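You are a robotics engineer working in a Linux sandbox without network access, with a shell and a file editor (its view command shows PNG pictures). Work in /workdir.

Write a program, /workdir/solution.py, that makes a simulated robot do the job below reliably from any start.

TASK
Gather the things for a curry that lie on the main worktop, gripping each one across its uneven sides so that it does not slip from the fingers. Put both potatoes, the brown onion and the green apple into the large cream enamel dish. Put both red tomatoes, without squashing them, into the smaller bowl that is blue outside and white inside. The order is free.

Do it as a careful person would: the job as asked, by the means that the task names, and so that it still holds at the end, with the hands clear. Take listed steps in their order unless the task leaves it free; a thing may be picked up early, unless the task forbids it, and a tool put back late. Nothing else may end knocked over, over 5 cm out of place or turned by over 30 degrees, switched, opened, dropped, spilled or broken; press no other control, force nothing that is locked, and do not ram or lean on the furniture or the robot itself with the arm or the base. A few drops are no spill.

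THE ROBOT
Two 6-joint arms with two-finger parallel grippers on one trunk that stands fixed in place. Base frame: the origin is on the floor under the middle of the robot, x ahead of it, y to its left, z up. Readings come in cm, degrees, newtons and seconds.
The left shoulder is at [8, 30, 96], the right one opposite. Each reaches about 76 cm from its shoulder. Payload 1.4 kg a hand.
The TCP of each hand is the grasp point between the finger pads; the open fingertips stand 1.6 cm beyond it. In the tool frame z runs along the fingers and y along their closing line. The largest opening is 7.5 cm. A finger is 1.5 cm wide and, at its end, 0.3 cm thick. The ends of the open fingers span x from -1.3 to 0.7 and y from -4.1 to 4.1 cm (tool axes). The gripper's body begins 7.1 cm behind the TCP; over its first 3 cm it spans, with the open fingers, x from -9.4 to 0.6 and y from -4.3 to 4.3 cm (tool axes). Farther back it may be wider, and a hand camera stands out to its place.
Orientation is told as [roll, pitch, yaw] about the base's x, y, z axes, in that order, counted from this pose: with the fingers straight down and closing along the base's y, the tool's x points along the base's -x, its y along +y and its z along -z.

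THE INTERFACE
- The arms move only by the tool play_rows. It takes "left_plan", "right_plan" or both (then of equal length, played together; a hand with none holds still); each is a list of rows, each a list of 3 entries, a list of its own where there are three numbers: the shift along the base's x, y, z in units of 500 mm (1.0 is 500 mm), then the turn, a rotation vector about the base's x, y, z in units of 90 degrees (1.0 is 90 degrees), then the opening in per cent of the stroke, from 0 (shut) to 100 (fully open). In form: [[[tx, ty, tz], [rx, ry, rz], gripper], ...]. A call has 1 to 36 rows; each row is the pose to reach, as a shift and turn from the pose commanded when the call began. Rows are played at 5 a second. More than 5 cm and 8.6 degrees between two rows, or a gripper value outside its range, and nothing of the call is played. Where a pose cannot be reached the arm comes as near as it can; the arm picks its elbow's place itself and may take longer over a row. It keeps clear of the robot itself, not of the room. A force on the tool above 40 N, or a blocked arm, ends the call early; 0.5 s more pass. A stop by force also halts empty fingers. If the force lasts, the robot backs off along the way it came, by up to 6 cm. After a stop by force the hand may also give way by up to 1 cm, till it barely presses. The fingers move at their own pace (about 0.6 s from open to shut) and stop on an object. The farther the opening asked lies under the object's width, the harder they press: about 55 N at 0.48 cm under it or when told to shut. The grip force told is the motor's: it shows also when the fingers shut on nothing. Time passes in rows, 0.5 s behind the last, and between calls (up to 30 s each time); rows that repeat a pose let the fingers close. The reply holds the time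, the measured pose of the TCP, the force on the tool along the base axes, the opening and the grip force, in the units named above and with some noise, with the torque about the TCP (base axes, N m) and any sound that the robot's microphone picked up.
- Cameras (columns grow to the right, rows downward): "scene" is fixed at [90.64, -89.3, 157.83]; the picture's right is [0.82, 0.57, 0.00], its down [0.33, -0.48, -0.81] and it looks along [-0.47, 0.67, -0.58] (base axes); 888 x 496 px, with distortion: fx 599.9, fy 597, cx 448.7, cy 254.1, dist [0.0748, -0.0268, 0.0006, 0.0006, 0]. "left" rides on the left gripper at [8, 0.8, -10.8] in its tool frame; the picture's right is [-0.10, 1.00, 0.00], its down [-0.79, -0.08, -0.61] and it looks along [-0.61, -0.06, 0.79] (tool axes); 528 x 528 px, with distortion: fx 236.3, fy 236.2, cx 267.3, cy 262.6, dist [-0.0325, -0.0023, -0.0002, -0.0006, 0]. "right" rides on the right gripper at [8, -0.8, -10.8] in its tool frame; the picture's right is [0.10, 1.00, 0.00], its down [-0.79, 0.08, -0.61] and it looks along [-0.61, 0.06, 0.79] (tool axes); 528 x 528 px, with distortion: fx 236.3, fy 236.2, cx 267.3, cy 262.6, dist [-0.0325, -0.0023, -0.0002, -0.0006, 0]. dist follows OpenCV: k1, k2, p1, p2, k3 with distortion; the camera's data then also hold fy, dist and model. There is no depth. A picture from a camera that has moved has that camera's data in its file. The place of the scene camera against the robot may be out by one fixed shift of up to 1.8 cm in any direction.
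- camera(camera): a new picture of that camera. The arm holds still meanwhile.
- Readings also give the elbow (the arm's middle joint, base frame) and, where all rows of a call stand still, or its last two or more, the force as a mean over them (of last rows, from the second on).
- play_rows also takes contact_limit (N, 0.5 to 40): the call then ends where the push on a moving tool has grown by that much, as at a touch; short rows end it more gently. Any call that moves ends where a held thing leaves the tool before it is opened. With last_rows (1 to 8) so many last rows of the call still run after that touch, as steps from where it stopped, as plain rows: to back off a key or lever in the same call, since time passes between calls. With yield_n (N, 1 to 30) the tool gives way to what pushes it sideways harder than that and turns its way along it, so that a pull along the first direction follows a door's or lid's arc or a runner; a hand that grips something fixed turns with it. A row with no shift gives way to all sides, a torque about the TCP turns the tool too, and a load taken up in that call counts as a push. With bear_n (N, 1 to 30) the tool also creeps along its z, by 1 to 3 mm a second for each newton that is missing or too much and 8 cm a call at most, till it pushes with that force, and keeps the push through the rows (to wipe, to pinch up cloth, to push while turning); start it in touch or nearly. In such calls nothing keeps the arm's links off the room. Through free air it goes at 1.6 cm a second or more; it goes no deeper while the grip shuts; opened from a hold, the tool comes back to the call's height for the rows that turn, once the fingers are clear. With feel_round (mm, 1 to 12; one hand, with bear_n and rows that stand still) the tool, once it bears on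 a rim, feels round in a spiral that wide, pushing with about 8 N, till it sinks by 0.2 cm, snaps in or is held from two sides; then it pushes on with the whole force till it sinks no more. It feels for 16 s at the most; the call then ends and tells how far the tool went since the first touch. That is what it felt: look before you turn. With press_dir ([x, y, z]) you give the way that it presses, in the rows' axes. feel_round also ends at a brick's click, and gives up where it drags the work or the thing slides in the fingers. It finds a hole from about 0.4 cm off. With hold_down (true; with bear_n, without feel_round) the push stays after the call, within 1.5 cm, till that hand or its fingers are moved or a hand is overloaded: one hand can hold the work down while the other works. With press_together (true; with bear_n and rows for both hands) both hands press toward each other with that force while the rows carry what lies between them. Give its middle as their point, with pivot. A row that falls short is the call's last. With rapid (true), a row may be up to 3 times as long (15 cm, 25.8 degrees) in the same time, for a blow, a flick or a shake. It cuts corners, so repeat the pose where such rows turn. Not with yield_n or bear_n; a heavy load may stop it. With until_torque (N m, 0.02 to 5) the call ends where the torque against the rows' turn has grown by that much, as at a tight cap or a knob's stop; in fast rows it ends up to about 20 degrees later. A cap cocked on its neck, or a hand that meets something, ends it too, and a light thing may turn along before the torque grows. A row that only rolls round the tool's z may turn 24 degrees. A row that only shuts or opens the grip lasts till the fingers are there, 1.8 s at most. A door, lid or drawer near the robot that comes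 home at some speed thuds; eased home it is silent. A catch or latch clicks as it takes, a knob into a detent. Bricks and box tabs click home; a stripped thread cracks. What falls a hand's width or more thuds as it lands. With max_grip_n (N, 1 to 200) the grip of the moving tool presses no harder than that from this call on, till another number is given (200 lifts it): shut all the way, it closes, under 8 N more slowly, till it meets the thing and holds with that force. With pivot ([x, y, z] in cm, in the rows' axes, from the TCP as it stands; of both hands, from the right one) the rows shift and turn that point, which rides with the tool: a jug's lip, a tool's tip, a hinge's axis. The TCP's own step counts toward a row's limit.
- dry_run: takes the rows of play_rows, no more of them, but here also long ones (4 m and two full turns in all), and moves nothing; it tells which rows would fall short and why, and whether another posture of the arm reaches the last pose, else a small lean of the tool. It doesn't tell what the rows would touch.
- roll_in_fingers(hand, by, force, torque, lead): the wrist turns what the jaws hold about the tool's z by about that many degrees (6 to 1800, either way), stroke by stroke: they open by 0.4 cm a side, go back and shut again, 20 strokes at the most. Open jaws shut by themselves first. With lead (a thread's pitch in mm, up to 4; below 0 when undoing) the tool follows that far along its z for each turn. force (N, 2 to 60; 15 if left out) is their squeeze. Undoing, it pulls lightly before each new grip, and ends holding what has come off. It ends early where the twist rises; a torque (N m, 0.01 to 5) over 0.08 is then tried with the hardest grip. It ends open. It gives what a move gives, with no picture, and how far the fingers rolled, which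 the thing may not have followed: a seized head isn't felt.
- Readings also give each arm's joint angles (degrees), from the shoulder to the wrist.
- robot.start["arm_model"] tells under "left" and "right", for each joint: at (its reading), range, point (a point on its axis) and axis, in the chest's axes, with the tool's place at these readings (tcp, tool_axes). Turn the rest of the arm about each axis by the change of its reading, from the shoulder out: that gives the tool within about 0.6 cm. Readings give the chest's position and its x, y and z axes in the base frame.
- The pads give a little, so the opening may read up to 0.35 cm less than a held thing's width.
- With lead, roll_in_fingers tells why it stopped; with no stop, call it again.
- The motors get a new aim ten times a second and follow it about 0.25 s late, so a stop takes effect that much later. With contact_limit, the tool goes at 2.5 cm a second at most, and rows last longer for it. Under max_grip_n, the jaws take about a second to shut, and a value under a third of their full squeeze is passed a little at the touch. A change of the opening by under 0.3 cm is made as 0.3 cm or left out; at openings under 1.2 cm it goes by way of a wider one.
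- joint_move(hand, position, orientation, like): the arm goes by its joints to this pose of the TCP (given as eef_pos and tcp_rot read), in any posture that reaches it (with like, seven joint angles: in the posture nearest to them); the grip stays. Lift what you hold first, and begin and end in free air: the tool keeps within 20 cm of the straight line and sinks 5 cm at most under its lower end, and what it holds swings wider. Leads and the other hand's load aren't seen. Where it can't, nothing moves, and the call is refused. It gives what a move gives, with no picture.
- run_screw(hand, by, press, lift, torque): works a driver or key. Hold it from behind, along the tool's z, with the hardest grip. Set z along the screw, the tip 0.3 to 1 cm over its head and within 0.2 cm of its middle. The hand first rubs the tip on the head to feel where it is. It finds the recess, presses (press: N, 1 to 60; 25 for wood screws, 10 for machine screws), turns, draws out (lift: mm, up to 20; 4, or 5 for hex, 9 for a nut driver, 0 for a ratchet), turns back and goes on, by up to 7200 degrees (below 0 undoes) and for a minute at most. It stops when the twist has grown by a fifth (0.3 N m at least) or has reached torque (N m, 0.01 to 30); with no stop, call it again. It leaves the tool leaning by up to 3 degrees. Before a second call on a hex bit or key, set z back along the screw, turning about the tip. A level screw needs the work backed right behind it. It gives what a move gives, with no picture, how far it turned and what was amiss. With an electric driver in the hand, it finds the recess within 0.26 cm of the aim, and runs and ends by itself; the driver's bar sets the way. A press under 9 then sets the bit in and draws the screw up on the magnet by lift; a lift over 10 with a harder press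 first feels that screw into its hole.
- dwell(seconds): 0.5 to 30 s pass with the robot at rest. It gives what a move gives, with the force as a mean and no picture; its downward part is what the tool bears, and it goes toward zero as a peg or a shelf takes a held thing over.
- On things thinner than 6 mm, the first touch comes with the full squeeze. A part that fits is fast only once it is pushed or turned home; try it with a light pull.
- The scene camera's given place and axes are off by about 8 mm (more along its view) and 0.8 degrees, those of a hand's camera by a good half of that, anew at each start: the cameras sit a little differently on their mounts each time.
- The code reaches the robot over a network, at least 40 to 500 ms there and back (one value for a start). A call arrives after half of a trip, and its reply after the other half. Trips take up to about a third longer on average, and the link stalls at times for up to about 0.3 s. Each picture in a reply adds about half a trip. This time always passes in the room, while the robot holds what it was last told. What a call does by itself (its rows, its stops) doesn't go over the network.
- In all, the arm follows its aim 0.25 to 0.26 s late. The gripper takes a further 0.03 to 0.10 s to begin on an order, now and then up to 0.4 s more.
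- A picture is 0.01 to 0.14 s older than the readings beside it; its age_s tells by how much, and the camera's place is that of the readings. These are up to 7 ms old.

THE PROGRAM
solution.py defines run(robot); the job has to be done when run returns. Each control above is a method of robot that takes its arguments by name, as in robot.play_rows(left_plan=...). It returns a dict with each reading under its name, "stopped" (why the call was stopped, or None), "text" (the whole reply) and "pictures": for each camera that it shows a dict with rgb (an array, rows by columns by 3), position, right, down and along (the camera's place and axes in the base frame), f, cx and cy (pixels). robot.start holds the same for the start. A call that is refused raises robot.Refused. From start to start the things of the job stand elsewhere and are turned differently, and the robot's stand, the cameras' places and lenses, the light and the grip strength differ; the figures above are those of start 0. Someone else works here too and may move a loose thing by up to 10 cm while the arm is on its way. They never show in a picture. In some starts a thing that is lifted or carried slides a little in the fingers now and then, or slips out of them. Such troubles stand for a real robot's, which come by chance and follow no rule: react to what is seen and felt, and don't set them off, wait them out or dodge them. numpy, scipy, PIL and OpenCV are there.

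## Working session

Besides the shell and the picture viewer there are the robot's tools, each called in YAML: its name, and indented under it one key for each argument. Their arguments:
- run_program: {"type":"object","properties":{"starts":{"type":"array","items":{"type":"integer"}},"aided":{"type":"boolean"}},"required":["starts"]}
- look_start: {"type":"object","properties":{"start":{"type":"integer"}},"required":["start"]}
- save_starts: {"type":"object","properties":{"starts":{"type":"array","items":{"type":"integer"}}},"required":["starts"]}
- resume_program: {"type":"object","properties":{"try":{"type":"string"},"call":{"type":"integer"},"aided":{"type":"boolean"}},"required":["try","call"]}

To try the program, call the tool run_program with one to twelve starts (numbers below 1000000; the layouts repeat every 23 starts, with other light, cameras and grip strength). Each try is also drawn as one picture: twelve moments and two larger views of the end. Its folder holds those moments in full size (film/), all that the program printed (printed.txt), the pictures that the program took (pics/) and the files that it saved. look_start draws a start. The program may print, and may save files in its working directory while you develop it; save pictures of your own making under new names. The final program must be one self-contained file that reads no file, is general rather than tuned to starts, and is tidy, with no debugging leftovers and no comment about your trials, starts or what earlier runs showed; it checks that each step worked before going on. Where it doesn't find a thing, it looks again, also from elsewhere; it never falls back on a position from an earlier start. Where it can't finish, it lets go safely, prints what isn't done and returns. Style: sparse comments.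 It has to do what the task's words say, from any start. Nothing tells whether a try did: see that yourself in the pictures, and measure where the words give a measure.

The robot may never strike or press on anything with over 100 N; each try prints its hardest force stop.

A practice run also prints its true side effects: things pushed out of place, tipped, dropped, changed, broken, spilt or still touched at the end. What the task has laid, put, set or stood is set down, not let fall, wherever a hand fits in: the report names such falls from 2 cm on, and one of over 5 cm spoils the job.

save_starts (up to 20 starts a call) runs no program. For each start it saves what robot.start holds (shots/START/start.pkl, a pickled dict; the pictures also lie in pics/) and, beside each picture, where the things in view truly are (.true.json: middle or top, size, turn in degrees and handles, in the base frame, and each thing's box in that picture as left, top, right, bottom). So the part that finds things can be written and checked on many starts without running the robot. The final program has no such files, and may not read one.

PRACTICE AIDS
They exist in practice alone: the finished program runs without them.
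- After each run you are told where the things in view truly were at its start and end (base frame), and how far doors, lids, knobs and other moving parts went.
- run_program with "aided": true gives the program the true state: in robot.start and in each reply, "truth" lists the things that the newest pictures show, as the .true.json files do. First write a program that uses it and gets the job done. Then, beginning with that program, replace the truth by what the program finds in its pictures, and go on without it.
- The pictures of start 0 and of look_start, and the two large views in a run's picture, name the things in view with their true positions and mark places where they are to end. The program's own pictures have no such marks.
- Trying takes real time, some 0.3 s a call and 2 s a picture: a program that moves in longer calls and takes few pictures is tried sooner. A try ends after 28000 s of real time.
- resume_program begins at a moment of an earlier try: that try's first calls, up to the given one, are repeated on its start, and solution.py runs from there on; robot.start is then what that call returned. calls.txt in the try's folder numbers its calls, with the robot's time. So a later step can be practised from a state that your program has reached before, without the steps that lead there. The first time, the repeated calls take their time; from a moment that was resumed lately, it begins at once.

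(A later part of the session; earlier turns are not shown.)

```bash
cd /workdir && cat dev/build.sh && wc -l parts/*.py && grep -n "DEV" parts/*.py; grep -E "SETBACK|RELOC|ANCHOR" runs/015*/trace.txt | head -30; ls runs | tail -15
```

```text
cd /workdir; cat parts/p*.py > solution.py; [ "$1" = final ] || cat dev/wrap.py >> solution.py; python3 -c "import ast;ast.parse(open('solution.py').read())"; wc -l solution.py
   97 parts/p1.py
  140 parts/p2.py
  183 parts/p3.py
  247 parts/p4.py
  312 parts/p5.py
  199 parts/p6.py
  225 parts/p7.py
 1403 total
parts/p7.py:94:        self.look(arm)  # DEV
runs/015_start40/trace.txt:1 RELOC potato [ 58.68 -50.51  91.95] cov1.00
runs/015_start40/trace.txt:1 RELOC potato [ 45.11 -46.07  91.95] cov1.00
runs/015_start40/trace.txt:1 RELOC onion [ 44.36 -26.48  92.4 ] cov1.00
runs/015_start40/trace.txt:1 RELOC apple [59.42 -6.29 93.1 ] cov1.00
runs/015_start40/trace.txt:1 RELOC tomato [46.83  4.05 92.4 ] cov1.00
runs/015_start40/trace.txt:1 RELOC tomato [52.65 23.38 92.4 ] cov1.00
runs/015_start40/trace.txt:1 RELOC dish [ 61.5  -27.16  97.5 ] cov1.00
runs/015_start40/trace.txt:1 RELOC bowl [59.25  5.85 95.5 ] cov1.00
runs/015_start41/trace.txt:1 RELOC apple [54.47 -5.97 93.1 ] cov1.00
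runs/015_start41/trace.txt:1 RELOC tomato [59.18 25.63 92.4 ] cov1.00
runs/015_start41/trace.txt:1 RELOC potato [ 53.2  -29.65  91.95] cov0.94
runs/015_start41/trace.txt:1 RELOC tomato [53.58  9.59 92.4 ] cov0.94
runs/015_start41/trace.txt:1 RELOC potato [ 60.56 -44.49  91.95] cov0.89
runs/015_start41/trace.txt:1 RELOC onion [ 53.27 -18.72  92.4 ] cov0.78
runs/015_start41/trace.txt:1 RELOC dish [ 68.15 -25.68  97.5 ] cov1.00
runs/015_start41/trace.txt:1 RELOC bowl [66.43  7.71 95.5 ] cov1.00
runs/015_start42/trace.txt:1 RELOC potato [ 52.18 -43.57  91.95] cov1.00
runs/015_start42/trace.txt:1 RELOC apple [58.13  4.04 93.1 ] cov1.00
runs/015_start42/trace.txt:1 RELOC tomato [52.74 15.44 92.4 ] cov1.00
runs/015_start42/trace.txt:1 RELOC tomato [58.04 41.71 92.4 ] cov1.00
runs/015_start42/trace.txt:1 RELOC potato [ 51.05 -26.12  91.95] cov0.94
runs/015_start42/trace.txt:1 RELOC onion [ 50.71 -14.16  92.4 ] cov0.94
runs/015_start42/trace.txt:1 RELOC dish [ 67.27 -16.57  97.5 ] cov1.00
runs/015_start42/trace.txt:1 RELOC bowl [65.05 16.44 95.5 ] cov0.97
runs/015_start43/trace.txt:1 RELOC potato [ 54.76 -39.88  91.95] cov1.00
runs/015_start43/trace.txt:1 RELOC onion [50.87 -6.47 92.4 ] cov1.00
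runs/015_start43/trace.txt:1 RELOC tomato [55.93 42.26 92.4 ] cov1.00
runs/015_start43/trace.txt:1 RELOC apple [48.09  3.86 93.1 ] cov0.94
runs/015_start43/trace.txt:1 RELOC tomato [50.99 20.83 92.4 ] cov0.89
runs/015_start43/trace.txt:1 RELOC dish [ 66.94 -16.92  97.5 ] cov1.00
014_start24
014_start25
014_start27
014_start28
015_start40
015_start41
015_start42
015_start43
015_start44
015_start45
015_start46
015_start47
015_start48
015_start49
015_start50
```

```bash
cd /workdir && cat parts/p1.py parts/p2.py parts/p3.py
```

```text
"""Put the potatoes, onion and apple into the enamel dish and the tomatoes into the blue bowl.

Lengths are in cm and angles in degrees, in the base frame unless said otherwise.
"""
import contextlib
import functools
import itertools

import cv2
import numpy as np
from scipy.ndimage import gaussian_filter1d, map_coordinates
from scipy.optimize import least_squares
from scipy.spatial.transform import Rotation

WORKTOP = 90.0
SIDE = {"left": 1.0, "right": -1.0}
DOWN = np.diag([-1.0, 1.0, -1.0])
UP = np.array([0.0, 0.0, 1.0])

UPPER_ARM, FOREARM, WRIST_LINK, ELBOW_ZERO = 26.4, 25.22, 7.39, 13.76
WRIST_IN_TOOL = np.array([-4.37, 0.0, -16.65])
JOINT_RANGE = np.array([[-145, -85, 20, -85, -85, -115], [145, 115, 172, 85, 85, 115]])


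# ---------------------------------------------------------------- geometry

def rot(vector):
    return Rotation.from_rotvec(vector, degrees=True).as_matrix()


def about(axis, angle):
    return rot(np.multiply.outer(angle, np.eye(3)[axis]))


def turn_between(a, b):
    return Rotation.from_matrix(b @ a.T).as_rotvec(degrees=True)


def length(v):
    return np.linalg.norm(v, axis=-1)


def unit(v):
    return v / (length(v)[..., None] + 1e-12)


def arm_base(hand):
    return np.array([6.0, 30.0 * SIDE[hand], 96.0])


def bearing(hand, point):
    x, y, _ = point - arm_base(hand)
    return np.degrees(np.arctan2(y, x))


def tool_axes(heading, tilt, roll):
    """Fingers leaning by tilt from straight down toward heading, then rolled about themselves."""
    return about(2, heading) @ about(1, -np.asarray(tilt)) @ about(2, roll) @ DOWN


def joints_for(hand, p, axes):
    """Joint angles for one pose or many, and the distance from shoulder to wrist they need."""
    w = p + axes @ WRIST_IN_TOOL - arm_base(hand)
    swing = np.degrees(np.arctan2(w[..., 1], w[..., 0]))
    local = about(2, -swing) @ axes
    lean = np.arctan2(local[..., 0, 2], -local[..., 2, 2])
    out = length(w[..., :2]) - 2 - WRIST_LINK * np.sin(lean)
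    up = w[..., 2] + WRIST_LINK * np.cos(lean)
    span = np.hypot(out, up)
    bend = np.arccos(np.clip((span**2 - UPPER_ARM**2 - FOREARM**2) / (2 * UPPER_ARM * FOREARM), -1, 1))
    shoulder = np.arctan2(out, up) - np.arctan2(FOREARM * np.sin(bend), UPPER_ARM + FOREARM * np.cos(bend))
    elbow = bend + np.radians(ELBOW_ZERO)
    q = [np.radians(swing), shoulder, elbow, np.pi - lean - shoulder - elbow,
         np.arcsin(np.clip(local[..., 1, 2], -1, 1)), np.arctan2(-local[..., 1, 0], local[..., 1, 1])]
    return np.degrees(np.stack(q, -1)), span


def pose_for(hand, q):
    upper, fore, lean = np.radians([q[1], q[1] + q[2] - ELBOW_ZERO, 180 - q[1] - q[2] - q[3]])
    out = 2 + UPPER_ARM * np.sin(upper) + FOREARM * np.sin(fore) + WRIST_LINK * np.sin(lean)
    up = UPPER_ARM * np.cos(upper) + FOREARM * np.cos(fore) - WRIST_LINK * np.cos(lean)
    swing = about(2, q[0])
    axes = swing @ about(1, -np.degrees(lean)) @ about(0, q[4]) @ about(2, q[5]) @ DOWN
    return arm_base(hand) + swing @ [out, 0, up] - axes @ WRIST_IN_TOOL, axes


def arm_line(hand, q):
    """Points along the arm: shoulder, elbow, both ends of the forearm, wrist motor, wrist and the hand's body."""
    upper, fore, wrist = about(1, np.cumsum(q[1:4]))
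    steps = [[2, 0, 0], upper @ [0, 0, UPPER_ARM], fore @ [-6, 0, 0], fore @ [0, 0, 24.5],
             wrist @ [-5, 0, WRIST_LINK], wrist @ [5, 0, 0], wrist @ about(0, -q[4]) @ [0, 0, 5]]
    return arm_base(hand) + np.cumsum(steps, 0) @ about(2, q[0]).T


def read_pose(reply, hand):
    axes = Rotation.from_euler("xyz", reply[hand + "_tcp_rot"], degrees=True).as_matrix() @ DOWN
    return np.array(reply[hand + "_eef_pos"], float), axes


# ---------------------------------------------------------------- pictures

# Outline of a finger as its camera sees it, in tool axes, with y counted from the pad.
FINGER_OUTLINE = np.array([[-4.38, 0.18, -2.78], [-0.56, -0.03, 1.41], [0.7, 0.03, 1.59], [0.65, 0.23, 1.74],
                           [0.64, 0.75, -1.14], [0.65, 2.39, -5.05], [0.64, 2.57, -6.13]])


def sample(image, uv):
    return map_coordinates(image, [uv[..., 1], uv[..., 0]], order=1, mode="nearest")


def steepest_fall(image, uv, normals, reach):
    """Along each normal, the place where the image falls most, and by how much."""
    line = uv[:, None] + np.arange(-reach, reach + 0.01, 0.2)[:, None] * normals[:, None]
    step = 1.2 * normals[:, None]
    fall = gaussian_filter1d(sample(image, line - step) - sample(image, line + step), 2, axis=1, mode="nearest")
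    return line[np.arange(len(uv)), fall.argmax(1)], fall.max(1)


class View:
    """A picture together with the pose of its camera."""

    def __init__(self, picture):
        self.rgb = np.asarray(picture["rgb"], np.float32)
        self.size = np.array(self.rgb.shape[1::-1])
        self.focal = np.array([picture["f"], picture.get("fy", picture["f"])])
        self.middle = np.array([picture["cx"], picture["cy"]])
        self.dist = np.array(picture.get("dist", np.zeros(5)), float)
        self.origin = np.array(picture["position"], float)
        self.axes = Rotation.from_matrix(np.stack([picture[k] for k in ("right", "down", "along")], 1)).as_matrix()
        self.free = np.ones(self.rgb.shape[:2], np.float32)

    def project(self, points):
        c = (points - self.origin) @ self.axes
        xy = c[..., :2] / np.maximum(c[..., 2:], 0.45 * length(c[..., :2])[..., None] + 1e-6)
        x, y = xy[..., 0], xy[..., 1]
        r2 = x * x + y * y
        k1, k2, p1, p2, k3 = self.dist
        radial = 1 + r2 * (k1 + r2 * (k2 + r2 * k3))
        bent = [x * radial + 2 * p1 * x * y + p2 * (r2 + 2 * x * x),
                y * radial + 2 * p2 * x * y + p1 * (r2 + 2 * y * y)]
        return np.stack(bent, -1) * self.focal + self.middle

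    def rays(self, uv):
        flat = ((uv - self.middle) / self.focal).reshape(-1, 1, 2)
        xy = cv2.undistortPoints(flat, np.eye(3), self.dist).reshape(-1, 2)
        return unit(np.c_[xy, np.ones(len(xy))]) @ self.axes.T

    def tangents(self, uv, normals):
        """Rays through outline points, and the outward normals of the planes that touch there."""
        rays = self.rays(uv)
        return rays, unit(np.cross(rays, self.rays(uv + normals[:, ::-1] * [1, -1])))

    def shows(self, uv):
        return ((uv > 3) & (uv < self.size - 4)).all(-1) & (sample(self.free, uv) > 0.5)

    def hide(self, points):
        hull = cv2.convexHull(self.project(points).round().astype(np.int32))
        cv2.fillConvexPoly(self.free, hull, 0)
        cv2.polylines(self.free, [hull], True, 0, 5)

    def chroma(self):
        logs = np.log(cv2.GaussianBlur(self.rgb, (0, 0), 1.0) + 4)
        return logs[..., 0] - logs[..., 1], logs[..., 1] - logs[..., 2]

    def worktop_colours(self):
        uv = self.project(np.array([[x, y, WORKTOP] for x in range(50, 70) for y in range(-55, 50)], float))
        colours = np.stack([sample(c, uv[self.shows(uv)]) for c in self.chroma()], 1)
        return colours[length(colours - [0.03, 0.11]) < 0.25]

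    def balance(self, worktop_colour):
        """Make the worktop grey, so that colours mean the same in any light."""
        self.rgb = self.rgb * np.exp([-worktop_colour[0], 0, worktop_colour[1]]).astype(np.float32)
        self.red, self.yellow = self.chroma()
        self.hue = np.degrees(np.arctan2(self.yellow, self.red))

    def mask(self, kind):
        red, hue = self.red, self.hue
        if kind == "tomato":
            found = (red > 0.4) & (hue > -10) & (hue < 35)
        elif kind == "apple":
            found = (self.yellow > 0.3) & (hue > 96) & (hue < 120)
        elif kind == "onion":
            found = (red > 0.28) & (red < 0.55) & (hue > 35) & (hue < 60) & (self.yellow < 0.66)
        else:
            found = (red > 0.1) & (red < 0.28) & (hue > 40) & (hue < 74)
        return cv2.morphologyEx(found.astype(np.uint8), cv2.MORPH_OPEN, np.ones((5, 5), np.uint8))

    def outlines(self, kind):
        """For each patch of the kind's colour, the sharp parts of its outline and their normals."""
        r, g, b = cv2.split(cv2.GaussianBlur(self.rgb, (0, 0), 0.8))
        strength = 2 * g - b - r if kind == "apple" else r - g
        for contour in cv2.findContours(self.mask(kind), cv2.RETR_EXTERNAL, cv2.CHAIN_APPROX_NONE)[0]:
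            if len(contour) < 30:
                continue
            uv = contour[:, 0].astype(float)
            for reach in (3.0, 1.6):
                along = unit(gaussian_filter1d(uv, 2 + len(uv) / 150, axis=0, order=1, mode="wrap"))
                normals = along[:, ::-1] * [-1, 1]
                uv, fall = steepest_fall(strength, gaussian_filter1d(uv, 1, axis=0, mode="wrap"), normals, reach)
            good = (fall > 0.4 * sample(strength, uv - 3 * normals)) & self.shows(uv)
            if good.sum() >= 20:
                yield uv[good], normals[good]


def calibrate_mount(views, p, axes, opening):
    """Pose of a hand's camera in tool axes, from the outline of the open fingers; p, axes go with the last view."""
    view = views[-1]
    origin, facing = axes.T @ (view.origin - p), axes.T @ view.axes
    dark = -np.mean([np.log(v.rgb.max(2) + 12) for v in views], 0)
    counts = (10, 3, 1, 5, 10, 3)
    at = np.concatenate([i + (np.arange(n) + 0.5) / n for i, n in enumerate(counts)])

    def fingers(ahead):
        def finger(s):
            return np.stack([np.interp(s, np.arange(7), c) for c in (FINGER_OUTLINE + [0, opening / 2, 0]).T], 1)
        return np.r_[finger(at + ahead), finger(at - ahead) * [1, -1, 1]]

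    points, next_points = fingers(0), fingers(0.01)

    def outline(error):
        view.origin, view.axes = origin + error[:3], rot(error[3:]) @ facing
        uv = view.project(points)
        return uv, unit(view.project(next_points) - uv)[:, ::-1] * [1, -1]

    _, normals = outline(np.zeros(6))
    shifts = np.array(list(itertools.product(np.arange(-2, 2.1, 0.2), repeat=3)))
    uv = view.project(points - shifts[:, None])
    soft = cv2.GaussianBlur(dark, (0, 0), 2)
    contrast = np.minimum(sample(soft, uv - 3 * normals) - sample(soft, uv + 3 * normals), 0.6).mean(1)
    error = np.r_[shifts[contrast.argmax()], 0, 0, 0]
    for reach in (6, 4, 2):
        uv, normals = outline(error)
        edge, fall = steepest_fall(-np.exp(-dark), uv, normals, reach)
        error = least_squares(lambda e: np.r_[((outline(e)[0] - edge) * normals).sum(1) * (fall > 8), e[3:]],
                              error, loss="soft_l1", f_scale=0.5).x
    outline(error)
    return view.origin, view.axes


# ---------------------------------------------------------------- finding things

# Half length, width and height, and the height of the middle over what it lies on.
PRODUCE = {"potato": ((3.99, 2.85, 2.12), 1.95), "onion": ((3.27, 3.27, 2.6), 2.4),
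           "apple": ((3.46, 3.46, 3.17), 3.1), "tomato": ((3.08, 3.08, 2.58), 2.4)}
# Wall from the middle of the bottom to the rim, as (radius, height).
VESSELS = {"dish": np.array([[0, 0.4], [5.6, 0.4], [8.0, 1.9], [9.75, 4.35], [10.84, 7.5]]),
           "bowl": np.array([[0, 0.4], [3.1, 0.4], [5.15, 1.55], [6.4, 3.45], [7.2, 5.5]])}
HALF_WALL = 0.18


def resting_height(kind):
    return WORKTOP + (VESSELS[kind][-1, 1] if kind in VESSELS else PRODUCE[kind][1])


def extent(kind, normals):
    """How far a piece of produce reaches from its middle along normals given in its own axes."""
    return length(normals * PRODUCE[kind][0])


class Sighting:
    """Offset of a thing from the camera, then its yaw (produce) or the lean of its rim (vessels)."""

    def __init__(self, kind, values, spread, coverage, sure):
        self.kind, self.values, self.spread, self.coverage, self.sure = kind, values, spread, coverage, sure


def coverage_of(normals, offset):
    """Share of the directions round the line of sight in which the outline was seen."""
    across = unit(np.cross(offset, normals[0]))
    angles = np.arctan2(normals @ across, normals @ np.cross(across, unit(offset)))
    return len(np.unique(np.floor(angles / np.pi * 9) % 18)) / 18


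def consensus(normals, extents, tolerance, plausible):
    """Offset that the most tangent planes agree on, and which row of extents it used."""
    rng = np.random.default_rng(0)
    picks = rng.integers(len(normals), size=(500, 3))
    rows = rng.integers(len(extents), size=500)
    offsets = np.linalg.solve(normals[picks] + 1e-9 * np.eye(3), -extents[rows[:, None], picks][..., None])[..., 0]
    misses = (offsets @ normals.T + extents[rows]) / tolerance
    scores = np.maximum(1 - misses**2, 0).sum(1) * plausible(offsets)
    best = scores.argmax()
    return (offsets[best], rows[best]) if scores[best] >= 8 else (None, None)


def refine(misses, values, slack, tolerance):
    """Robust fit near values; gives the values, the inliers and their mean information."""
    fit = least_squares(lambda v: np.r_[misses(v) / tolerance, 0.5 * (v - values) / slack],
                        values, loss="cauchy", f_scale=0.7, x_scale=slack, max_nfev=25)
    inliers = np.abs(misses(fit.x)) < 1.3 * tolerance
    slopes = np.stack([(misses(fit.x + step) - misses(fit.x))[inliers] for step in np.eye(len(values)) * 1e-3], 1) * 1e3
    return fit.x, inliers, slopes.T @ slopes / max(1, inliers.sum())


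def fit_produce(view, kind, rays, normals, plausible):
    """Fit one piece to an outline; gives the sighting and the outline points it accounts for."""
    yaws = np.arange(0.0, 180, 12) if kind == "potato" else np.zeros(1)
    sight = unit(rays.mean(0))
    offset, row = consensus(normals, extent(kind, normals @ about(2, yaws)), 0.25,
                            lambda c: plausible(c) & (unit(c) @ sight > 0.8))
    if offset is None:
        return None, None
    near = length(np.cross(rays, offset)) < extent(kind, normals @ about(2, yaws[row])) + 0.8
    pixel = length(offset) / view.focal[0]
    slack = np.array([20, 20, 20, 25.0])

    def misses(v):
        return normals[near] @ v[:3] + extent(kind, normals[near] @ about(2, v[3]))

    values, inliers, information = refine(misses, np.r_[offset, yaws[row]], slack, 0.16 + 0.4 * pixel)
    if inliers.sum() < 12:
        return None, None
    offset = values[:3]
    coverage = min(coverage_of(normals[near][inliers], offset), inliers.sum() * pixel / 14)
    if coverage < 0.3 or not plausible(offset):
        return None, None
    spread = np.linalg.inv(information * 7 * coverage / (0.1**2 + (0.4 * pixel)**2) + np.diag(slack**-2))
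    spread[:3, :3] += np.outer(offset, offset) * (0.015**2 + (0.1 * pixel)**2) + 0.07**2 * np.eye(3)
    used = length(np.cross(rays, offset)) < PRODUCE[kind][0][1]
    used[np.flatnonzero(near)[inliers]] = True
    return Sighting(kind, values, spread, coverage, coverage >= 0.5), used


def is_filled(view, sighting):
    """Whether the inside of a fitted outline has the kind's colour."""
    inside = 0.75 * skin(sighting.kind) @ about(2, sighting.values[3]).T
    uv = view.project(view.origin + sighting.values[:3] + inside)
    coloured = sample(view.mask(sighting.kind), uv[view.shows(uv)])
    return coloured.sum() > 0.75 * len(coloured)


def find_produce(view, kind, plausible):
    found = []
    for uv, normals in view.outlines(kind):
        rays, planes = view.tangents(uv, normals)
        here = []
        while len(rays) >= 20 and len(here) < 2:
            sighting, used = fit_produce(view, kind, rays, planes, plausible)
            if sighting is None:
                break
            here.append(sighting)
            rays, planes = rays[~used], planes[~used]
        for sighting in here:
            rays = rays[length(np.cross(rays, sighting.values[:3])) > PRODUCE[kind][0][0] + 0.8]
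        for sighting in here:
            alone = len(rays) < 0.3 * len(uv)
            sighting.sure &= (alone or sighting.coverage >= 0.6) and is_filled(view, sighting)
        found += here
    return found


def ring(radius, count):
    angles = np.linspace(0, 2 * np.pi, count, endpoint=False)
    return radius * np.c_[np.cos(angles), np.sin(angles), np.zeros(count)]


def ball(sizes):
    return sizes * np.concatenate([ring(np.cos(a), 12) + np.sin(a) * UP for a in np.radians(np.arange(-80, 81, 20))])


def skin(kind):
    return ball(PRODUCE[kind][0])


def search_rim(view, kind):
    """Middle of the best ring of rim colour round a white inside, anywhere on the worktop."""
    radius, height = VESSELS[kind][-1]
    middles = np.array([[x, y, WORKTOP + height] for x in np.arange(44, 86, 0.6) for y in np.arange(-60, 55, 0.6)])
    middles = middles[view.shows(view.project(middles))]
    if not len(middles):
        return None
    r, _, b = cv2.split(np.log(cv2.GaussianBlur(view.rgb, (0, 0), 0.6) + 8))
    kernel = np.ones((5, 5), np.uint8)
    on, inside = (view.project(middles[:, None] + ring(size, 28)) for size in (radius, radius - 1.5))
    white = np.where(np.hypot(view.red, view.yellow) < 0.18, r, 0)
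    if kind == "dish":
        line = sample(cv2.dilate(cv2.morphologyEx(r, cv2.MORPH_BLACKHAT, np.ones((9, 9), np.uint8)), kernel), on)
    else:
        line = 2.5 * (sample(cv2.dilate(b - r, kernel), on) - sample(b - r, inside) - 0.03)
    evidence = np.minimum(line, sample(white, inside) - sample(cv2.erode(r, kernel), on))
    scores = (np.clip(evidence / 0.3, 0, 1) * view.shows(on)).mean(1)
    return middles[scores.argmax()] if scores.max() > 0.5 else None


def fit_rim(view, kind, middle, doubt):
    """Fit the edge between a vessel's white inside and its dark rim, near the given middle."""
    radius = VESSELS[kind][-1, 0]
    values, slack = np.r_[middle - view.origin, 0, 0], np.array([5, 5, 5, 0.05, 0.05])
    pixel = length(values[:3]) / view.focal[0]
    tolerance = 0.08 + 0.5 * pixel
    produce = ((view.red > 0.12) | (view.yellow > 0.5)).astype(np.float32)
    for stage, reach in enumerate((doubt, 0.5, 0.25)):
        circle = ring(radius - HALF_WALL, 90)
        circle[:, 2] = -circle[:, :2] @ values[3:]
        uv = view.project(view.origin + values[:3] + circle)
        normals = unit(np.roll(uv, -1, 0) - np.roll(uv, 1, 0))[:, ::-1] * [-1, 1]
        edge, fall = steepest_fall(view.rgb[..., 0], uv, normals, 1.5 + reach / pixel)
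        open_to_view = view.shows(uv) & (sample(produce, uv - 3 * normals) < 0.5)
        good = open_to_view & view.shows(edge) & (fall > 15) & (sample(produce, edge + 1.5 * normals) < 0.5)
        if good.sum() < 22:
            return None
        planes = view.tangents(edge[good], normals[good])[1]

        def misses(v):
            return planes @ v[:3] + radius * length(np.cross(planes, unit(np.r_[v[3:], 1]))) - HALF_WALL

        if stage == 0:
            offset, _ = consensus(planes, misses(np.zeros(5))[None], 2 * tolerance,
                                  lambda c: length(c - values[:3]) < 1.5 * doubt + 0.03 * length(values[:3]))
            if offset is None:
                return None
            values[:3] = offset
        values, inliers, information = refine(misses, values, slack, tolerance)
    coverage = inliers.sum() / 90
    if coverage < 0.25 or inliers.sum() < 0.55 * open_to_view.sum():
        return None
    spread = np.linalg.inv(information * 12 * coverage / (0.06**2 + (0.5 * pixel)**2) + np.diag(slack**-2))
    spread[:3, :3] += np.outer(values[:3], values[:3]) * (0.005**2 + (0.4 * pixel / radius)**2) + 0.07**2 * np.eye(3)
    spread[3:, 3:] += 0.005**2 * np.eye(2)
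    return Sighting(kind, values, spread, coverage, coverage >= 0.55)
```

```bash
cd /workdir && cat parts/p4.py parts/p5.py
```

```text
# ---------------------------------------------------------------- what is where

OVERVIEW = WORKTOP + 22


class Belief:
    """One Kalman filter over the errors of arms and cameras and the places of all things."""

    def __init__(self):
        self.mean, self.cov = np.zeros(0), np.zeros((0, 0))

    def add(self, mean, cov):
        count = len(mean)
        slots = len(self.mean) + np.arange(count)
        self.mean, self.cov = np.pad(self.mean, (0, count)), np.pad(self.cov, (0, count))
        self.reset(slots, mean, cov)
        return slots

    def reset(self, slots, mean, cov):
        self.fade(slots, 0.0, cov)
        self.mean[slots] = mean

    def fade(self, slots, keep, noise):
        self.mean[slots] *= keep
        self.cov[slots] *= keep
        self.cov[:, slots] *= keep
        self.cov[np.ix_(slots, slots)] += noise

    def surprise(self, miss, slopes, spread):
        return miss @ np.linalg.solve(slopes @ self.cov @ slopes.T + spread, miss)

    def update(self, miss, slopes, spread):
        gain = self.cov @ slopes.T @ np.linalg.inv(slopes @ self.cov @ slopes.T + spread)
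        self.mean = self.mean + gain @ miss
        rest = np.eye(len(self.mean)) - gain @ slopes
        self.cov = rest @ self.cov @ rest.T + gain @ spread @ gain.T


def variances(*deviations):
    return np.diag(np.square(deviations, dtype=float))


class Thing:
    """Produce (place: its middle) or a vessel (place: the middle of its rim)."""

    def __init__(self, belief, kind, goal=None):
        self.belief, self.kind, self.goal = belief, kind, goal
        self.slots = belief.add(np.zeros(4), np.eye(4))
        self.known = self.seen = self.held = False
        self.tries = 0

    @property
    def place(self):
        return self.belief.mean[self.slots[:3]]

    @property
    def attitude(self):
        return about(2, self.belief.mean[self.slots[3]])

    def expect(self, place, yaw, doubt, height_doubt):
        self.belief.reset(self.slots, np.r_[place, yaw], variances(doubt, doubt, height_doubt, 60))
        self.known, self.seen = True, False

    def unsettle(self):
        self.belief.fade(self.slots, 1.0, variances(1.0, 1.0, 0.3, 20))
        self.seen = False

    def surrounds(self, point):
        return self.known and length((point - self.place)[:2]) < VESSELS[self.kind][-1, 0] - 1.5

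    @property
    def done(self):
        return self.known and not self.held and self.goal.surrounds(self.place)


class Spot:
    """A place on the worktop where something was seen lying, so that a thing can be set down there."""
    kind = "worktop"

    def __init__(self, place):
        self.place = place


class SceneCamera:
    name = "scene"

    def __init__(self, belief, picture, arms):
        self.belief, self.arms = belief, arms
        self.slots = belief.add(np.zeros(6), variances(1.3, 1.3, 1.3, 0.8, 0.8, 0.8))
        self.given = View(picture)
        self.white = np.median(self.given.worktop_colours(), 0)

    def camera_pose(self, error):
        return self.given.origin + error[:3], rot(error[3:]) @ self.given.axes

    def view(self, picture):
        view = View(picture)
        view.balance(self.white)
        view.origin, view.axes = self.camera_pose(self.belief.mean[self.slots])
        for arm in self.arms:
            for part in arm.parts():
                view.hide(part)
        return view


class World:
    def __init__(self, belief):
        self.belief = belief
        self.dish, self.bowl = self.vessels = [Thing(belief, "dish"), Thing(belief, "bowl")]
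        self.produce = [Thing(belief, kind, self.dish) for kind in ("potato", "potato", "onion", "apple")]
        self.produce += [Thing(belief, "tomato", self.bowl) for _ in range(2)]

    def obstacles(self, but=None):
        return [t for t in self.vessels + self.produce if t.known and not t.held and t is not but]

    def contents(self, vessel):
        return [t for t in self.obstacles(vessel) if vessel.surrounds(t.place)]

    def missing(self):
        return [t for t in self.vessels + self.produce if not t.known]

    def observe(self, camera, view):
        """Work a picture into the belief and give the things that it showed."""
        for thing in self.obstacles():
            drift = 0.03 if thing in self.vessels else 0.08
            self.belief.fade(thing.slots, 1.0, variances(drift, drift, 0, 2))
        slopes = self.aim(camera, view)
        doubt = np.sqrt(np.diag(slopes @ self.belief.cov @ slopes.T))
        sightings = [s for kind in PRODUCE for s in find_produce(view, kind, self.lying(kind, view.origin, doubt))]
        shown = self.absorb(camera, view, sightings, [t for t in self.produce if not t.held])
        for vessel in self.vessels:
            slopes = self.aim(camera, view)
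            if view.origin[2] > WORKTOP + VESSELS[vessel.kind][-1, 1] + 3:
                shown += self.observe_vessel(camera, view, vessel, np.sqrt(np.diag(slopes @ self.belief.cov @ slopes.T)))
        self.aim(camera, view)
        return shown

    def observe_vessel(self, camera, view, vessel, doubt):
        sighting = None
        if vessel.known:
            offset = vessel.place - view.origin
            if -unit(offset)[2] < 0.22:
                return []
            sighting = fit_rim(view, vessel.kind, vessel.place, min(3, 0.9 + 2 * doubt[3:].max() * length(offset)))
        if not (sighting and sighting.sure) and view.origin[2] > OVERVIEW:
            middle = search_rim(view, vessel.kind)
            elsewhere = None if middle is None else fit_rim(view, vessel.kind, middle, 1.0)
            sighting = elsewhere if elsewhere and elsewhere.sure else sighting
        if sighting and self.lying(vessel.kind, view.origin, doubt)(sighting.values[:3]):
            return self.absorb(camera, view, [sighting], [vessel])
        return []

    def pose_slopes(self, camera):
        """The camera's pose, and how it shifts and turns (radians) with each entry of the belief."""
        error = self.belief.mean[camera.slots]
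        origin, axes = camera.camera_pose(error)
        slopes = np.zeros((6, len(self.belief.mean)))
        for slot, step in zip(camera.slots, np.eye(len(error)) * 0.01):
            moved, turned = camera.camera_pose(error + step)
            slopes[:, slot] = np.r_[moved - origin, np.radians(turn_between(axes, turned))] * 100
        return origin, axes, slopes

    def aim(self, camera, view):
        view.origin, view.axes, slopes = self.pose_slopes(camera)
        return slopes

    def lying(self, kind, origin, doubt):
        """Test for offsets from the camera at which such a piece can lie, on the worktop or in a vessel."""
        def plausible(offsets):
            places = origin + offsets
            above = places[..., 2] - resting_height(kind)
            allowed = 0.8 + 3 * doubt[2] + 3 * doubt[3:5].max() * length(offsets) + 0.09 * np.abs(offsets[..., 2])
            heap = sum(3.0 * (length((places - v.place)[..., :2]) < VESSELS[v.kind][-1, 0])
                       for v in self.vessels if v.known and kind in PRODUCE)
            within = (np.abs(places[..., 0] - 61) < 22) & (np.abs(places[..., 1]) < 80)
            return within & (above > -allowed) & (above < allowed + heap)
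        return plausible

    def compare(self, view, pose, sighting, thing):
        origin, axes, pose_slopes = pose
        back = view.axes @ axes.T
        slopes = np.zeros((len(sighting.values), len(self.belief.mean)))
        slopes[:3] = np.cross(thing.place - origin, pose_slopes[3:].T).T - pose_slopes[:3]
        slopes[np.arange(3), thing.slots[:3]] = 1
        spread = sighting.spread
        if thing in self.vessels:
            slopes[3:] = np.cross(UP, pose_slopes[3:].T).T[:2]
            rest = sighting.values[3:] - (back @ UP)[:2]
        else:
            slopes[3, thing.slots[3]] = 1
            rest = (sighting.values[3] - self.belief.mean[thing.slots[3]] + 90) % 180 - 90
            # Seen from low down, a potato looks the same when mirrored about the line of sight.
            if thing.kind != "potato" or (abs(rest) > 20 and -unit(sighting.values[:3])[2] < 0.5):
                rest, slopes[3] = 0.0, 0.0
                spread = spread + variances(0, 0, 0, 1000)
            if any(v.surrounds(thing.place) for v in self.vessels):
                spread = 6 * spread + variances(0.2, 0.2, 0.2, 15)
        return np.r_[sighting.values[:3] - back @ (thing.place - origin), rest], slopes, spread

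    def absorb(self, camera, view, sightings, things):
        """Match sightings to things where they are expected; clear ones left over are things found anew."""
        shown = []
        while sightings:
            pose = self.pose_slopes(camera)
            pairs = [(s, t) for s in sightings for t in things if t.kind == s.kind and t not in shown]
            rated = [(self.belief.surprise(*self.compare(view, pose, s, t)), s, t) for s, t in pairs if t.known]
            rated = [(surprise - 15 * s.coverage, s, t) for surprise, s, t in rated if surprise < 25]
            if rated:
                _, sighting, thing = min(rated, key=lambda r: r[0])
            else:
                sighting = max(sightings, key=lambda s: s.coverage)
                thing = self.relocate(view, pose, sighting, [t for s, t in pairs if s is sighting], shown)
            sightings.remove(sighting)
            if thing:
                self.belief.update(*self.compare(view, pose, sighting, thing))
                thing.seen = True
                shown.append(thing)
        return shown

    def relocate(self, view, pose, sighting, candidates, shown):
        is_vessel = sighting.kind in VESSELS
        may_be_carried = not is_vessel and any(t.held for t in self.produce)
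        if may_be_carried or not (sighting.sure and candidates):
            return None
        origin, axes, _ = pose
        offset = axes @ view.axes.T @ sighting.values[:3]
        height = resting_height(sighting.kind)
        place = origin + offset
        place += sighting.spread[:3, 2] / (sighting.spread[2, 2] + 0.5) * (height - place[2])
        in_vessel = not is_vessel and any(v.surrounds(place) for v in self.vessels)
        # From low down, the pieces in a vessel merge into one outline.
        if (in_vessel and origin[2] < OVERVIEW) or any(length(t.place - place) < 3.5 for t in shown):
            return None
        thing = min(candidates, key=lambda t: length(t.place - place) if t.known else 4.0)
        plain = sighting.coverage > 0.75 and -unit(offset)[2] > 0.3
        if thing.known and (length(thing.place - place) > 16 or (thing.seen and not plain)):
            return None
        if is_vessel:
            for content in self.contents(thing):
                content.expect(content.place + (place - thing.place) * [1, 1, 0], 0, 2.5, 0.5)
        if in_vessel:
            thing.expect(np.r_[place[:2], height + 1.2], sighting.values[3], 10, 1.2)
        else:
            thing.expect(np.r_[place[:2], height], sighting.values[3], 10, 0.08)
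        return thing


# ---------------------------------------------------------------- arms

FULL_OPENING = 7.5
LINK_RADIUS = 4.0
FIRM_GRIP, SOFT_GRIP = 22, 4.5
FRICTION_LAG = np.array([0.22, 0.5, 0.35, 0.22, 0.15, 0.3])
SWING_PLAY = 0.4
WOBBLE = variances(0.15, 0.15, 0.15, 0.25, 0.25, 0.25)
CLEAR_HEIGHT = WORKTOP + 9.5


class Setback(Exception):
    """A step did not work out."""


def along(corners, spacing=0.9):
    corners = np.array(corners, float)
    return np.concatenate([np.linspace(a, b, int(length(b - a) / spacing) + 1, endpoint=False)
                           for a, b in zip(corners, corners[1:])] + [corners[-1:]])


@functools.lru_cache(maxsize=None)
def hand_spheres(hand, opening):
    """Middles (tool axes) and radii of spheres that outline the fingers, the body and the camera."""
    finger = np.r_[along([[-9, 1.3, -5.8], [-4.4, 1, -2.8], [-0.5, 0.25, 1.5], [0.65, 0.25, 1.6], [0.65, 0.75, -1.1],
                          [0.65, 2.4, -5], [0.65, 2.55, -6.8], [-4, 2.55, -6.8], [-9, 1.3, -6.8]], 1.1),
                   [[-1.5, 1.3, -2.5], [-1.2, 2.4, -5], [-3.2, 2.4, -5.2], [0.65, 0, -2], [0.65, 0, -4.5]]]
    finger = finger + [0, opening / 2, 0]
    body = np.r_[along([[0.65, -5, -6.8], [0.65, 5, -6.8]], 1.3),
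                 along([[-9, -4.3, -9.5], [0.6, -4.3, -9.5], [0.6, 4.3, -9.5], [-9, 4.3, -9.5]], 2.5)]
    stick = along([[0, 0.3 * SIDE[hand], -12], [7, 0.8 * SIDE[hand], -12]])
    shell = np.r_[finger, finger * [1, -1, 1], body]
    return (np.r_[shell, stick, [[8.8, 0.9 * SIDE[hand], -11.8]]],
            np.r_[np.zeros(len(shell)), np.full(len(stick), 0.5), 1.7])


def above(hand, p, axes, height):
    """A pose on the way down to p, axes: in line with the gap of the fingers, leaning out to stay within reach."""
    closing = axes[..., 1]
    way = unit(UP - closing * closing[..., 2:])
    out = (p - arm_base(hand)) * [1, 1, 0]
    lean = np.cross(unit(out), UP) * np.degrees(height / length(out))[..., None]
    return p + way * min(height, 4) + UP * max(height - 4, 0), rot(lean) @ axes


class Arm:
    """One arm and its camera. Its part of the belief: joint offsets, play of the first joint, passing wobble."""

    def __init__(self, robot, belief, hand):
        self.robot, self.belief, self.name = robot, belief, hand
        self.reply = robot.start
        p, axes = read_pose(self.reply, hand)
        given = View(self.reply["pictures"][hand])
        self.mount = self.given_mount = axes.T @ (given.origin - p), axes.T @ given.axes
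        self.white = None
        self.joints = self.aim = joints_for(hand, p, axes)[0]
        self.sag, self.lag, self.trend, self.slack = np.zeros(6), FRICTION_LAG, np.zeros(6), 0.0
        self.opening, self.adrift = FULL_OPENING, False
        self.load = self.load_place = self.load_attitude = self.load_width = None
        self.slots = np.r_[belief.add(np.zeros(6), self.offset_spread()),
                           belief.add([0.7 * SWING_PLAY], variances(0.2)), belief.add(np.zeros(6), WOBBLE)]

    def offset_spread(self):
        p, axes = pose_for(self.name, self.joints)
        moved = [pose_for(self.name, self.joints + step) for step in np.eye(6)]
        to_joints = np.linalg.inv(np.array([np.r_[m[0] - p, turn_between(axes, m[1])] for m in moved]).T)
        return to_joints @ variances(0.5, 0.5, 0.5, 2.8, 2.8, 2.8) @ to_joints.T + 0.4**2 * np.eye(6)

    def true_pose(self, error):
        joints = self.joints + error[:6]
        joints[0] -= error[6] * self.slack
        p, axes = pose_for(self.name, joints)
        return p + error[7:10], rot(error[10:]) @ axes

    def camera_pose(self, error):
        p, axes = self.true_pose(error)
        return p + axes @ self.mount[0], axes @ self.mount[1]

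    @property
    def error(self):
        return self.belief.mean[self.slots]

    @property
    def pose(self):
        return self.true_pose(self.error)

    @property
    def width(self):
        return self.reply[self.name + "_width"]

    @property
    def squeeze(self):
        return self.reply[self.name + "_grip_force"]

    def hand_parts(self):
        """Corners of the fingers and the hand's body, in tool axes."""
        finger = np.r_[FINGER_OUTLINE, [[-9, 0.2, -6], [-9, 2.6, -7], [0.6, 2.6, -7]]] + [0, self.width / 2, 0]
        return finger, finger * [1, -1, 1], np.array(list(itertools.product((0.7, -9), (-5.5, 5.5), (-6.3, -13))))

    def parts(self):
        """Sets of points whose hulls cover the whole arm."""
        p, axes = self.pose
        balls = arm_line(self.name, self.joints + self.error[:6])[:, None] + ball(LINK_RADIUS)
        return [np.r_[a, b] for a, b in zip(balls, balls[1:])] + [p + part @ axes.T for part in self.hand_parts()]

    def view(self, picture):
        view = View(picture)
        view.balance(self.white)
        axes = view.axes @ self.given_mount[1].T
        self.note(view.origin - axes @ self.given_mount[0], axes)
        view.origin, view.axes = self.mount
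        for part in self.hand_parts():
            view.hide(part)
        if self.load:
            self.follow_load(view)
        return view

    def note(self, p, axes):
        joints = joints_for(self.name, p, axes)[0]
        before = pose_for(self.name, self.joints)
        keep = np.exp(-(length(p - before[0]) + 0.3 * length(turn_between(before[1], axes))) / 20)
        self.belief.fade(self.slots[7:], keep, (1 - keep**2) * WOBBLE)
        self.slack = float(np.clip(self.slack + (joints[0] - self.joints[0]) / SWING_PLAY, -1, 1))
        self.joints = joints

    def motor_angles(self, p, axes):
        error = self.error
        joints = joints_for(self.name, p - error[7:10], rot(-error[10:]) @ axes)[0] - error[:6]
        swing = joints[0] - (self.joints[0] - error[6] * self.slack)
        joints[0] += error[6] * np.clip(self.slack + 2 * np.sign(swing) * (swing / 0.15)**2, -1, 1)
        return joints

    def play(self, aims, **options):
        """Play joint aims as rows; gives why the call was stopped, or None."""
        p0, axes0 = pose_for(self.name, self.aim)
        rows = []
        for aim in aims:
            p, axes = pose_for(self.name, aim)
            rows.append([((p - p0) / 50).tolist(), (turn_between(axes0, axes) / 90).tolist(),
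                         float(np.clip(100 * self.opening / FULL_OPENING, 0, 100))])
        try:
            self.reply = self.robot.play_rows(**{self.name + "_plan": rows}, **options)
        except self.robot.Refused as refusal:
            return str(refusal)
        return self.take_reply(aims[-1])

    def anchor(self):
        """Rows count from the commanded pose, which a stop leaves unknown; a joint move on the spot sets it."""
        aim = np.clip(self.aim, *JOINT_RANGE)
        p, axes = pose_for(self.name, aim)
        angles = Rotation.from_matrix(axes @ DOWN).as_euler("xyz", degrees=True)
        with contextlib.suppress(self.robot.Refused):
            self.reply = self.robot.joint_move(hand=self.name, position=p.tolist(), orientation=angles.tolist(),
                                               like=self.reply[self.name + "_joint angles"])
            self.adrift = False
            self.take_reply(aim)

    def take_reply(self, aim):
        self.note(*read_pose(self.reply, self.name))
        stopped = self.reply["stopped"] or ("out of reach" if "out of reach" in self.reply["text"] else None)
        self.aim = aim
        if stopped:
            self.aim, self.adrift = self.joints + self.sag, True
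        return stopped

    def rows_between(self, start, end, step):
        a, b = pose_for(self.name, start), pose_for(self.name, end)
        return max(length(b[0] - a[0]) / step, length(turn_between(a[1], b[1])) / 4.5, 1e-6)

    def drive(self, path, step):
        """Run through motor angles, easing in and out and leading each joint by its friction."""
        path = np.array([self.joints, *path])
        progress = np.r_[0, np.cumsum([self.rows_between(a, b, step) for a, b in zip(path, path[1:])])]
        count = int(np.ceil(progress[-1])) + 1
        t = np.arange(1, count + 1) / count
        rows = np.stack([np.interp(t * t * (3 - 2 * t) * progress[-1], progress, q) for q in path.T], 1)
        aims = []
        for before, row in zip([self.joints, *rows], rows):
            self.trend = np.clip(self.trend + 4 * (row - before) / self.lag, -1, 1)
            aims.append(row + self.trend * self.lag + self.sag)
        lead_in = np.linspace(self.aim, aims[0], 2 + int(self.rows_between(self.aim, aims[0], 4.0)))
        aims = [*lead_in[1:-1], *aims, aims[-1]]
        for first in range(0, len(aims), 36):
            stopped = self.play(aims[first:first + 36])
            if stopped:
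                return stopped
        return None

    def go(self, poses, step=2.0, tolerance=None):
        """Move through nearby poses in free air, and home in on the last one if a tolerance is given."""
        path = [self.motor_angles(*pose) for pose in poses]
        self.run(path, step)
        for _ in range(2 if tolerance else 0):
            if length(self.pose[0] - poses[-1][0]) < tolerance:
                break
            self.run([self.motor_angles(*poses[-1])], step)

    def run(self, path, step):
        if self.adrift:
            self.anchor()
        stopped = self.drive(path, step)
        if self.load and not self.holds():
            raise Setback(f"the {self.load.kind} has left the fingers")
        short = length(pose_for(self.name, path[-1])[0] - pose_for(self.name, self.joints)[0])
        if stopped or short > 3.5:
            raise Setback(f"the {self.name} arm stopped short ({stopped or 'held back'})")
        miss = np.clip(path[-1] - self.joints, -1, 1)
        self.sag = np.clip(self.sag + 0.35 * miss, -3, 3)
        self.lag = np.clip(self.lag + 0.2 * miss * self.trend, 0.5 * FRICTION_LAG, 2 * FRICTION_LAG)

    def sink(self, poses):
        """Go down through poses until something bears the hand up; gives the height left over."""
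        for p, axes in poses:
            self.go([(p, axes)], 1.0)
            if self.pose[0][2] > p[2] + 1.2:
                break
        return self.pose[0][2] - poses[-1][0][2]

    def lowest(self, p, axes):
        middles, radii = hand_spheres(self.name, FULL_OPENING)
        if self.load:
            middles, radii = np.r_[middles, [self.load_place]], np.r_[radii, 3.0]
        return (p[2] + middles @ axes[2] - radii).min()

    def clear_height(self, p, axes):
        """How far above a pose the hand and its load pass over everything."""
        return next((h for h in np.arange(0, 20, 0.5) if self.lowest(*above(self.name, p, axes, h)) > CLEAR_HEIGHT), 20)

    def rise(self):
        p, axes = self.pose
        height = self.clear_height(p, axes)
        if height > 1:
            self.go([above(self.name, p, axes, h) for h in np.linspace(0, height + 0.5, 7)[1:]], 1.4)

    def swing_to(self, p, axes):
        """Long move by the joints, with the shoulder raised wherever the hand would dip too low."""
        def lowest(q):
            return self.lowest(*pose_for(self.name, q + self.error[:6]))

        start, goal = self.joints, self.motor_angles(p, axes)
        floor = min(CLEAR_HEIGHT, lowest(start), lowest(goal))
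        path = [start + f * (goal - start) for f in np.linspace(0, 1, 13)[1:]]
        for q in path[:-1]:
            for _ in range(60):
                if lowest(q) > floor - 0.2:
                    break
                q[1] -= 0.3
        self.run(path, 2.6)

    def open_to(self, opening):
        self.opening = opening
        for _ in range(3):
            if self.width < opening - 0.15:
                self.play([self.aim] * 3)

    def close_to(self, opening, force):
        self.opening = opening
        self.play([self.aim] * 6, max_grip_n=force)

    def grip(self, thing):
        width = 2 * PRODUCE[thing.kind][0][1]
        if thing.kind == "tomato":
            # Asking for little less than its width keeps the squeeze low even where the force limit is passed.
            for opening in width - np.array([0.4, 0.7, 1.0, 1.3, 1.6]):
                self.close_to(opening, SOFT_GRIP)
                if self.squeeze > 1.8:
                    break
        else:
            self.close_to(0.0, FIRM_GRIP)
        if not (-1.8 < self.width - width < 1.2 and self.squeeze > 1.5):
            raise Setback(f"the fingers did not close on the sides of the {thing.kind}")
        p, axes = self.pose
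        self.load, self.load_width, thing.held = thing, self.width, True
        self.load_place, self.load_attitude = (thing.place - p) @ axes * [1, 0, 1], axes.T @ thing.attitude

    def holds(self):
        return bool(self.load) and self.width > self.load_width - 1.6 and self.squeeze > 0.9

    def follow_load(self, view):
        """Follow the load as it slides in the fingers, then mask it out. The view is in tool axes."""
        kind, offset = self.load.kind, self.load_place - view.origin
        outward = unit(np.cross([0, 1, 0], offset))
        planes = np.concatenate([np.zeros((0, 3))] + [view.tangents(*edge)[1] for edge in view.outlines(kind)])
        slides = []
        for side in (1, -1):
            facing = planes[side * planes @ outward > 0.75]
            slide = -(facing @ offset + extent(kind, facing @ self.load_attitude)) / (facing @ outward)
            slide = slide[(slide > -1.2) & (slide < 2)]
            slides.append(np.median(slide) if len(slide) > 25 else None)
        # A like colour behind its lower edge or a gleam on its upper one can only overstate the slide.
        lower, upper = slides
        if lower is not None:
            self.load_place = self.load_place + outward * (lower if upper is None else min(lower, max(upper, 0)))
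        view.hide(self.load_place + 1.15 * skin(kind) @ self.load_attitude.T)

    def lower_load(self):
        """Sink step by step until the load rests on whatever is under it."""
        p, axes = self.pose
        drop = (p + axes @ self.load_place)[2] - resting_height(self.load.kind)
        self.sink([above(self.name, p, axes, -depth) for depth in np.linspace(0, drop, 13)[1:]])

    def let_go(self, opening):
        thing, self.load = self.load, None
        p, axes = self.pose
        x, y, _ = axes @ self.load_attitude[:, 0]
        place = p + axes @ self.load_place
        place[2] = min(place[2], resting_height(thing.kind) + 1.5)
        thing.held = False
        thing.expect(place, np.degrees(np.arctan2(y, x)), 1.5, 1.0)
        self.open_to(opening)
```

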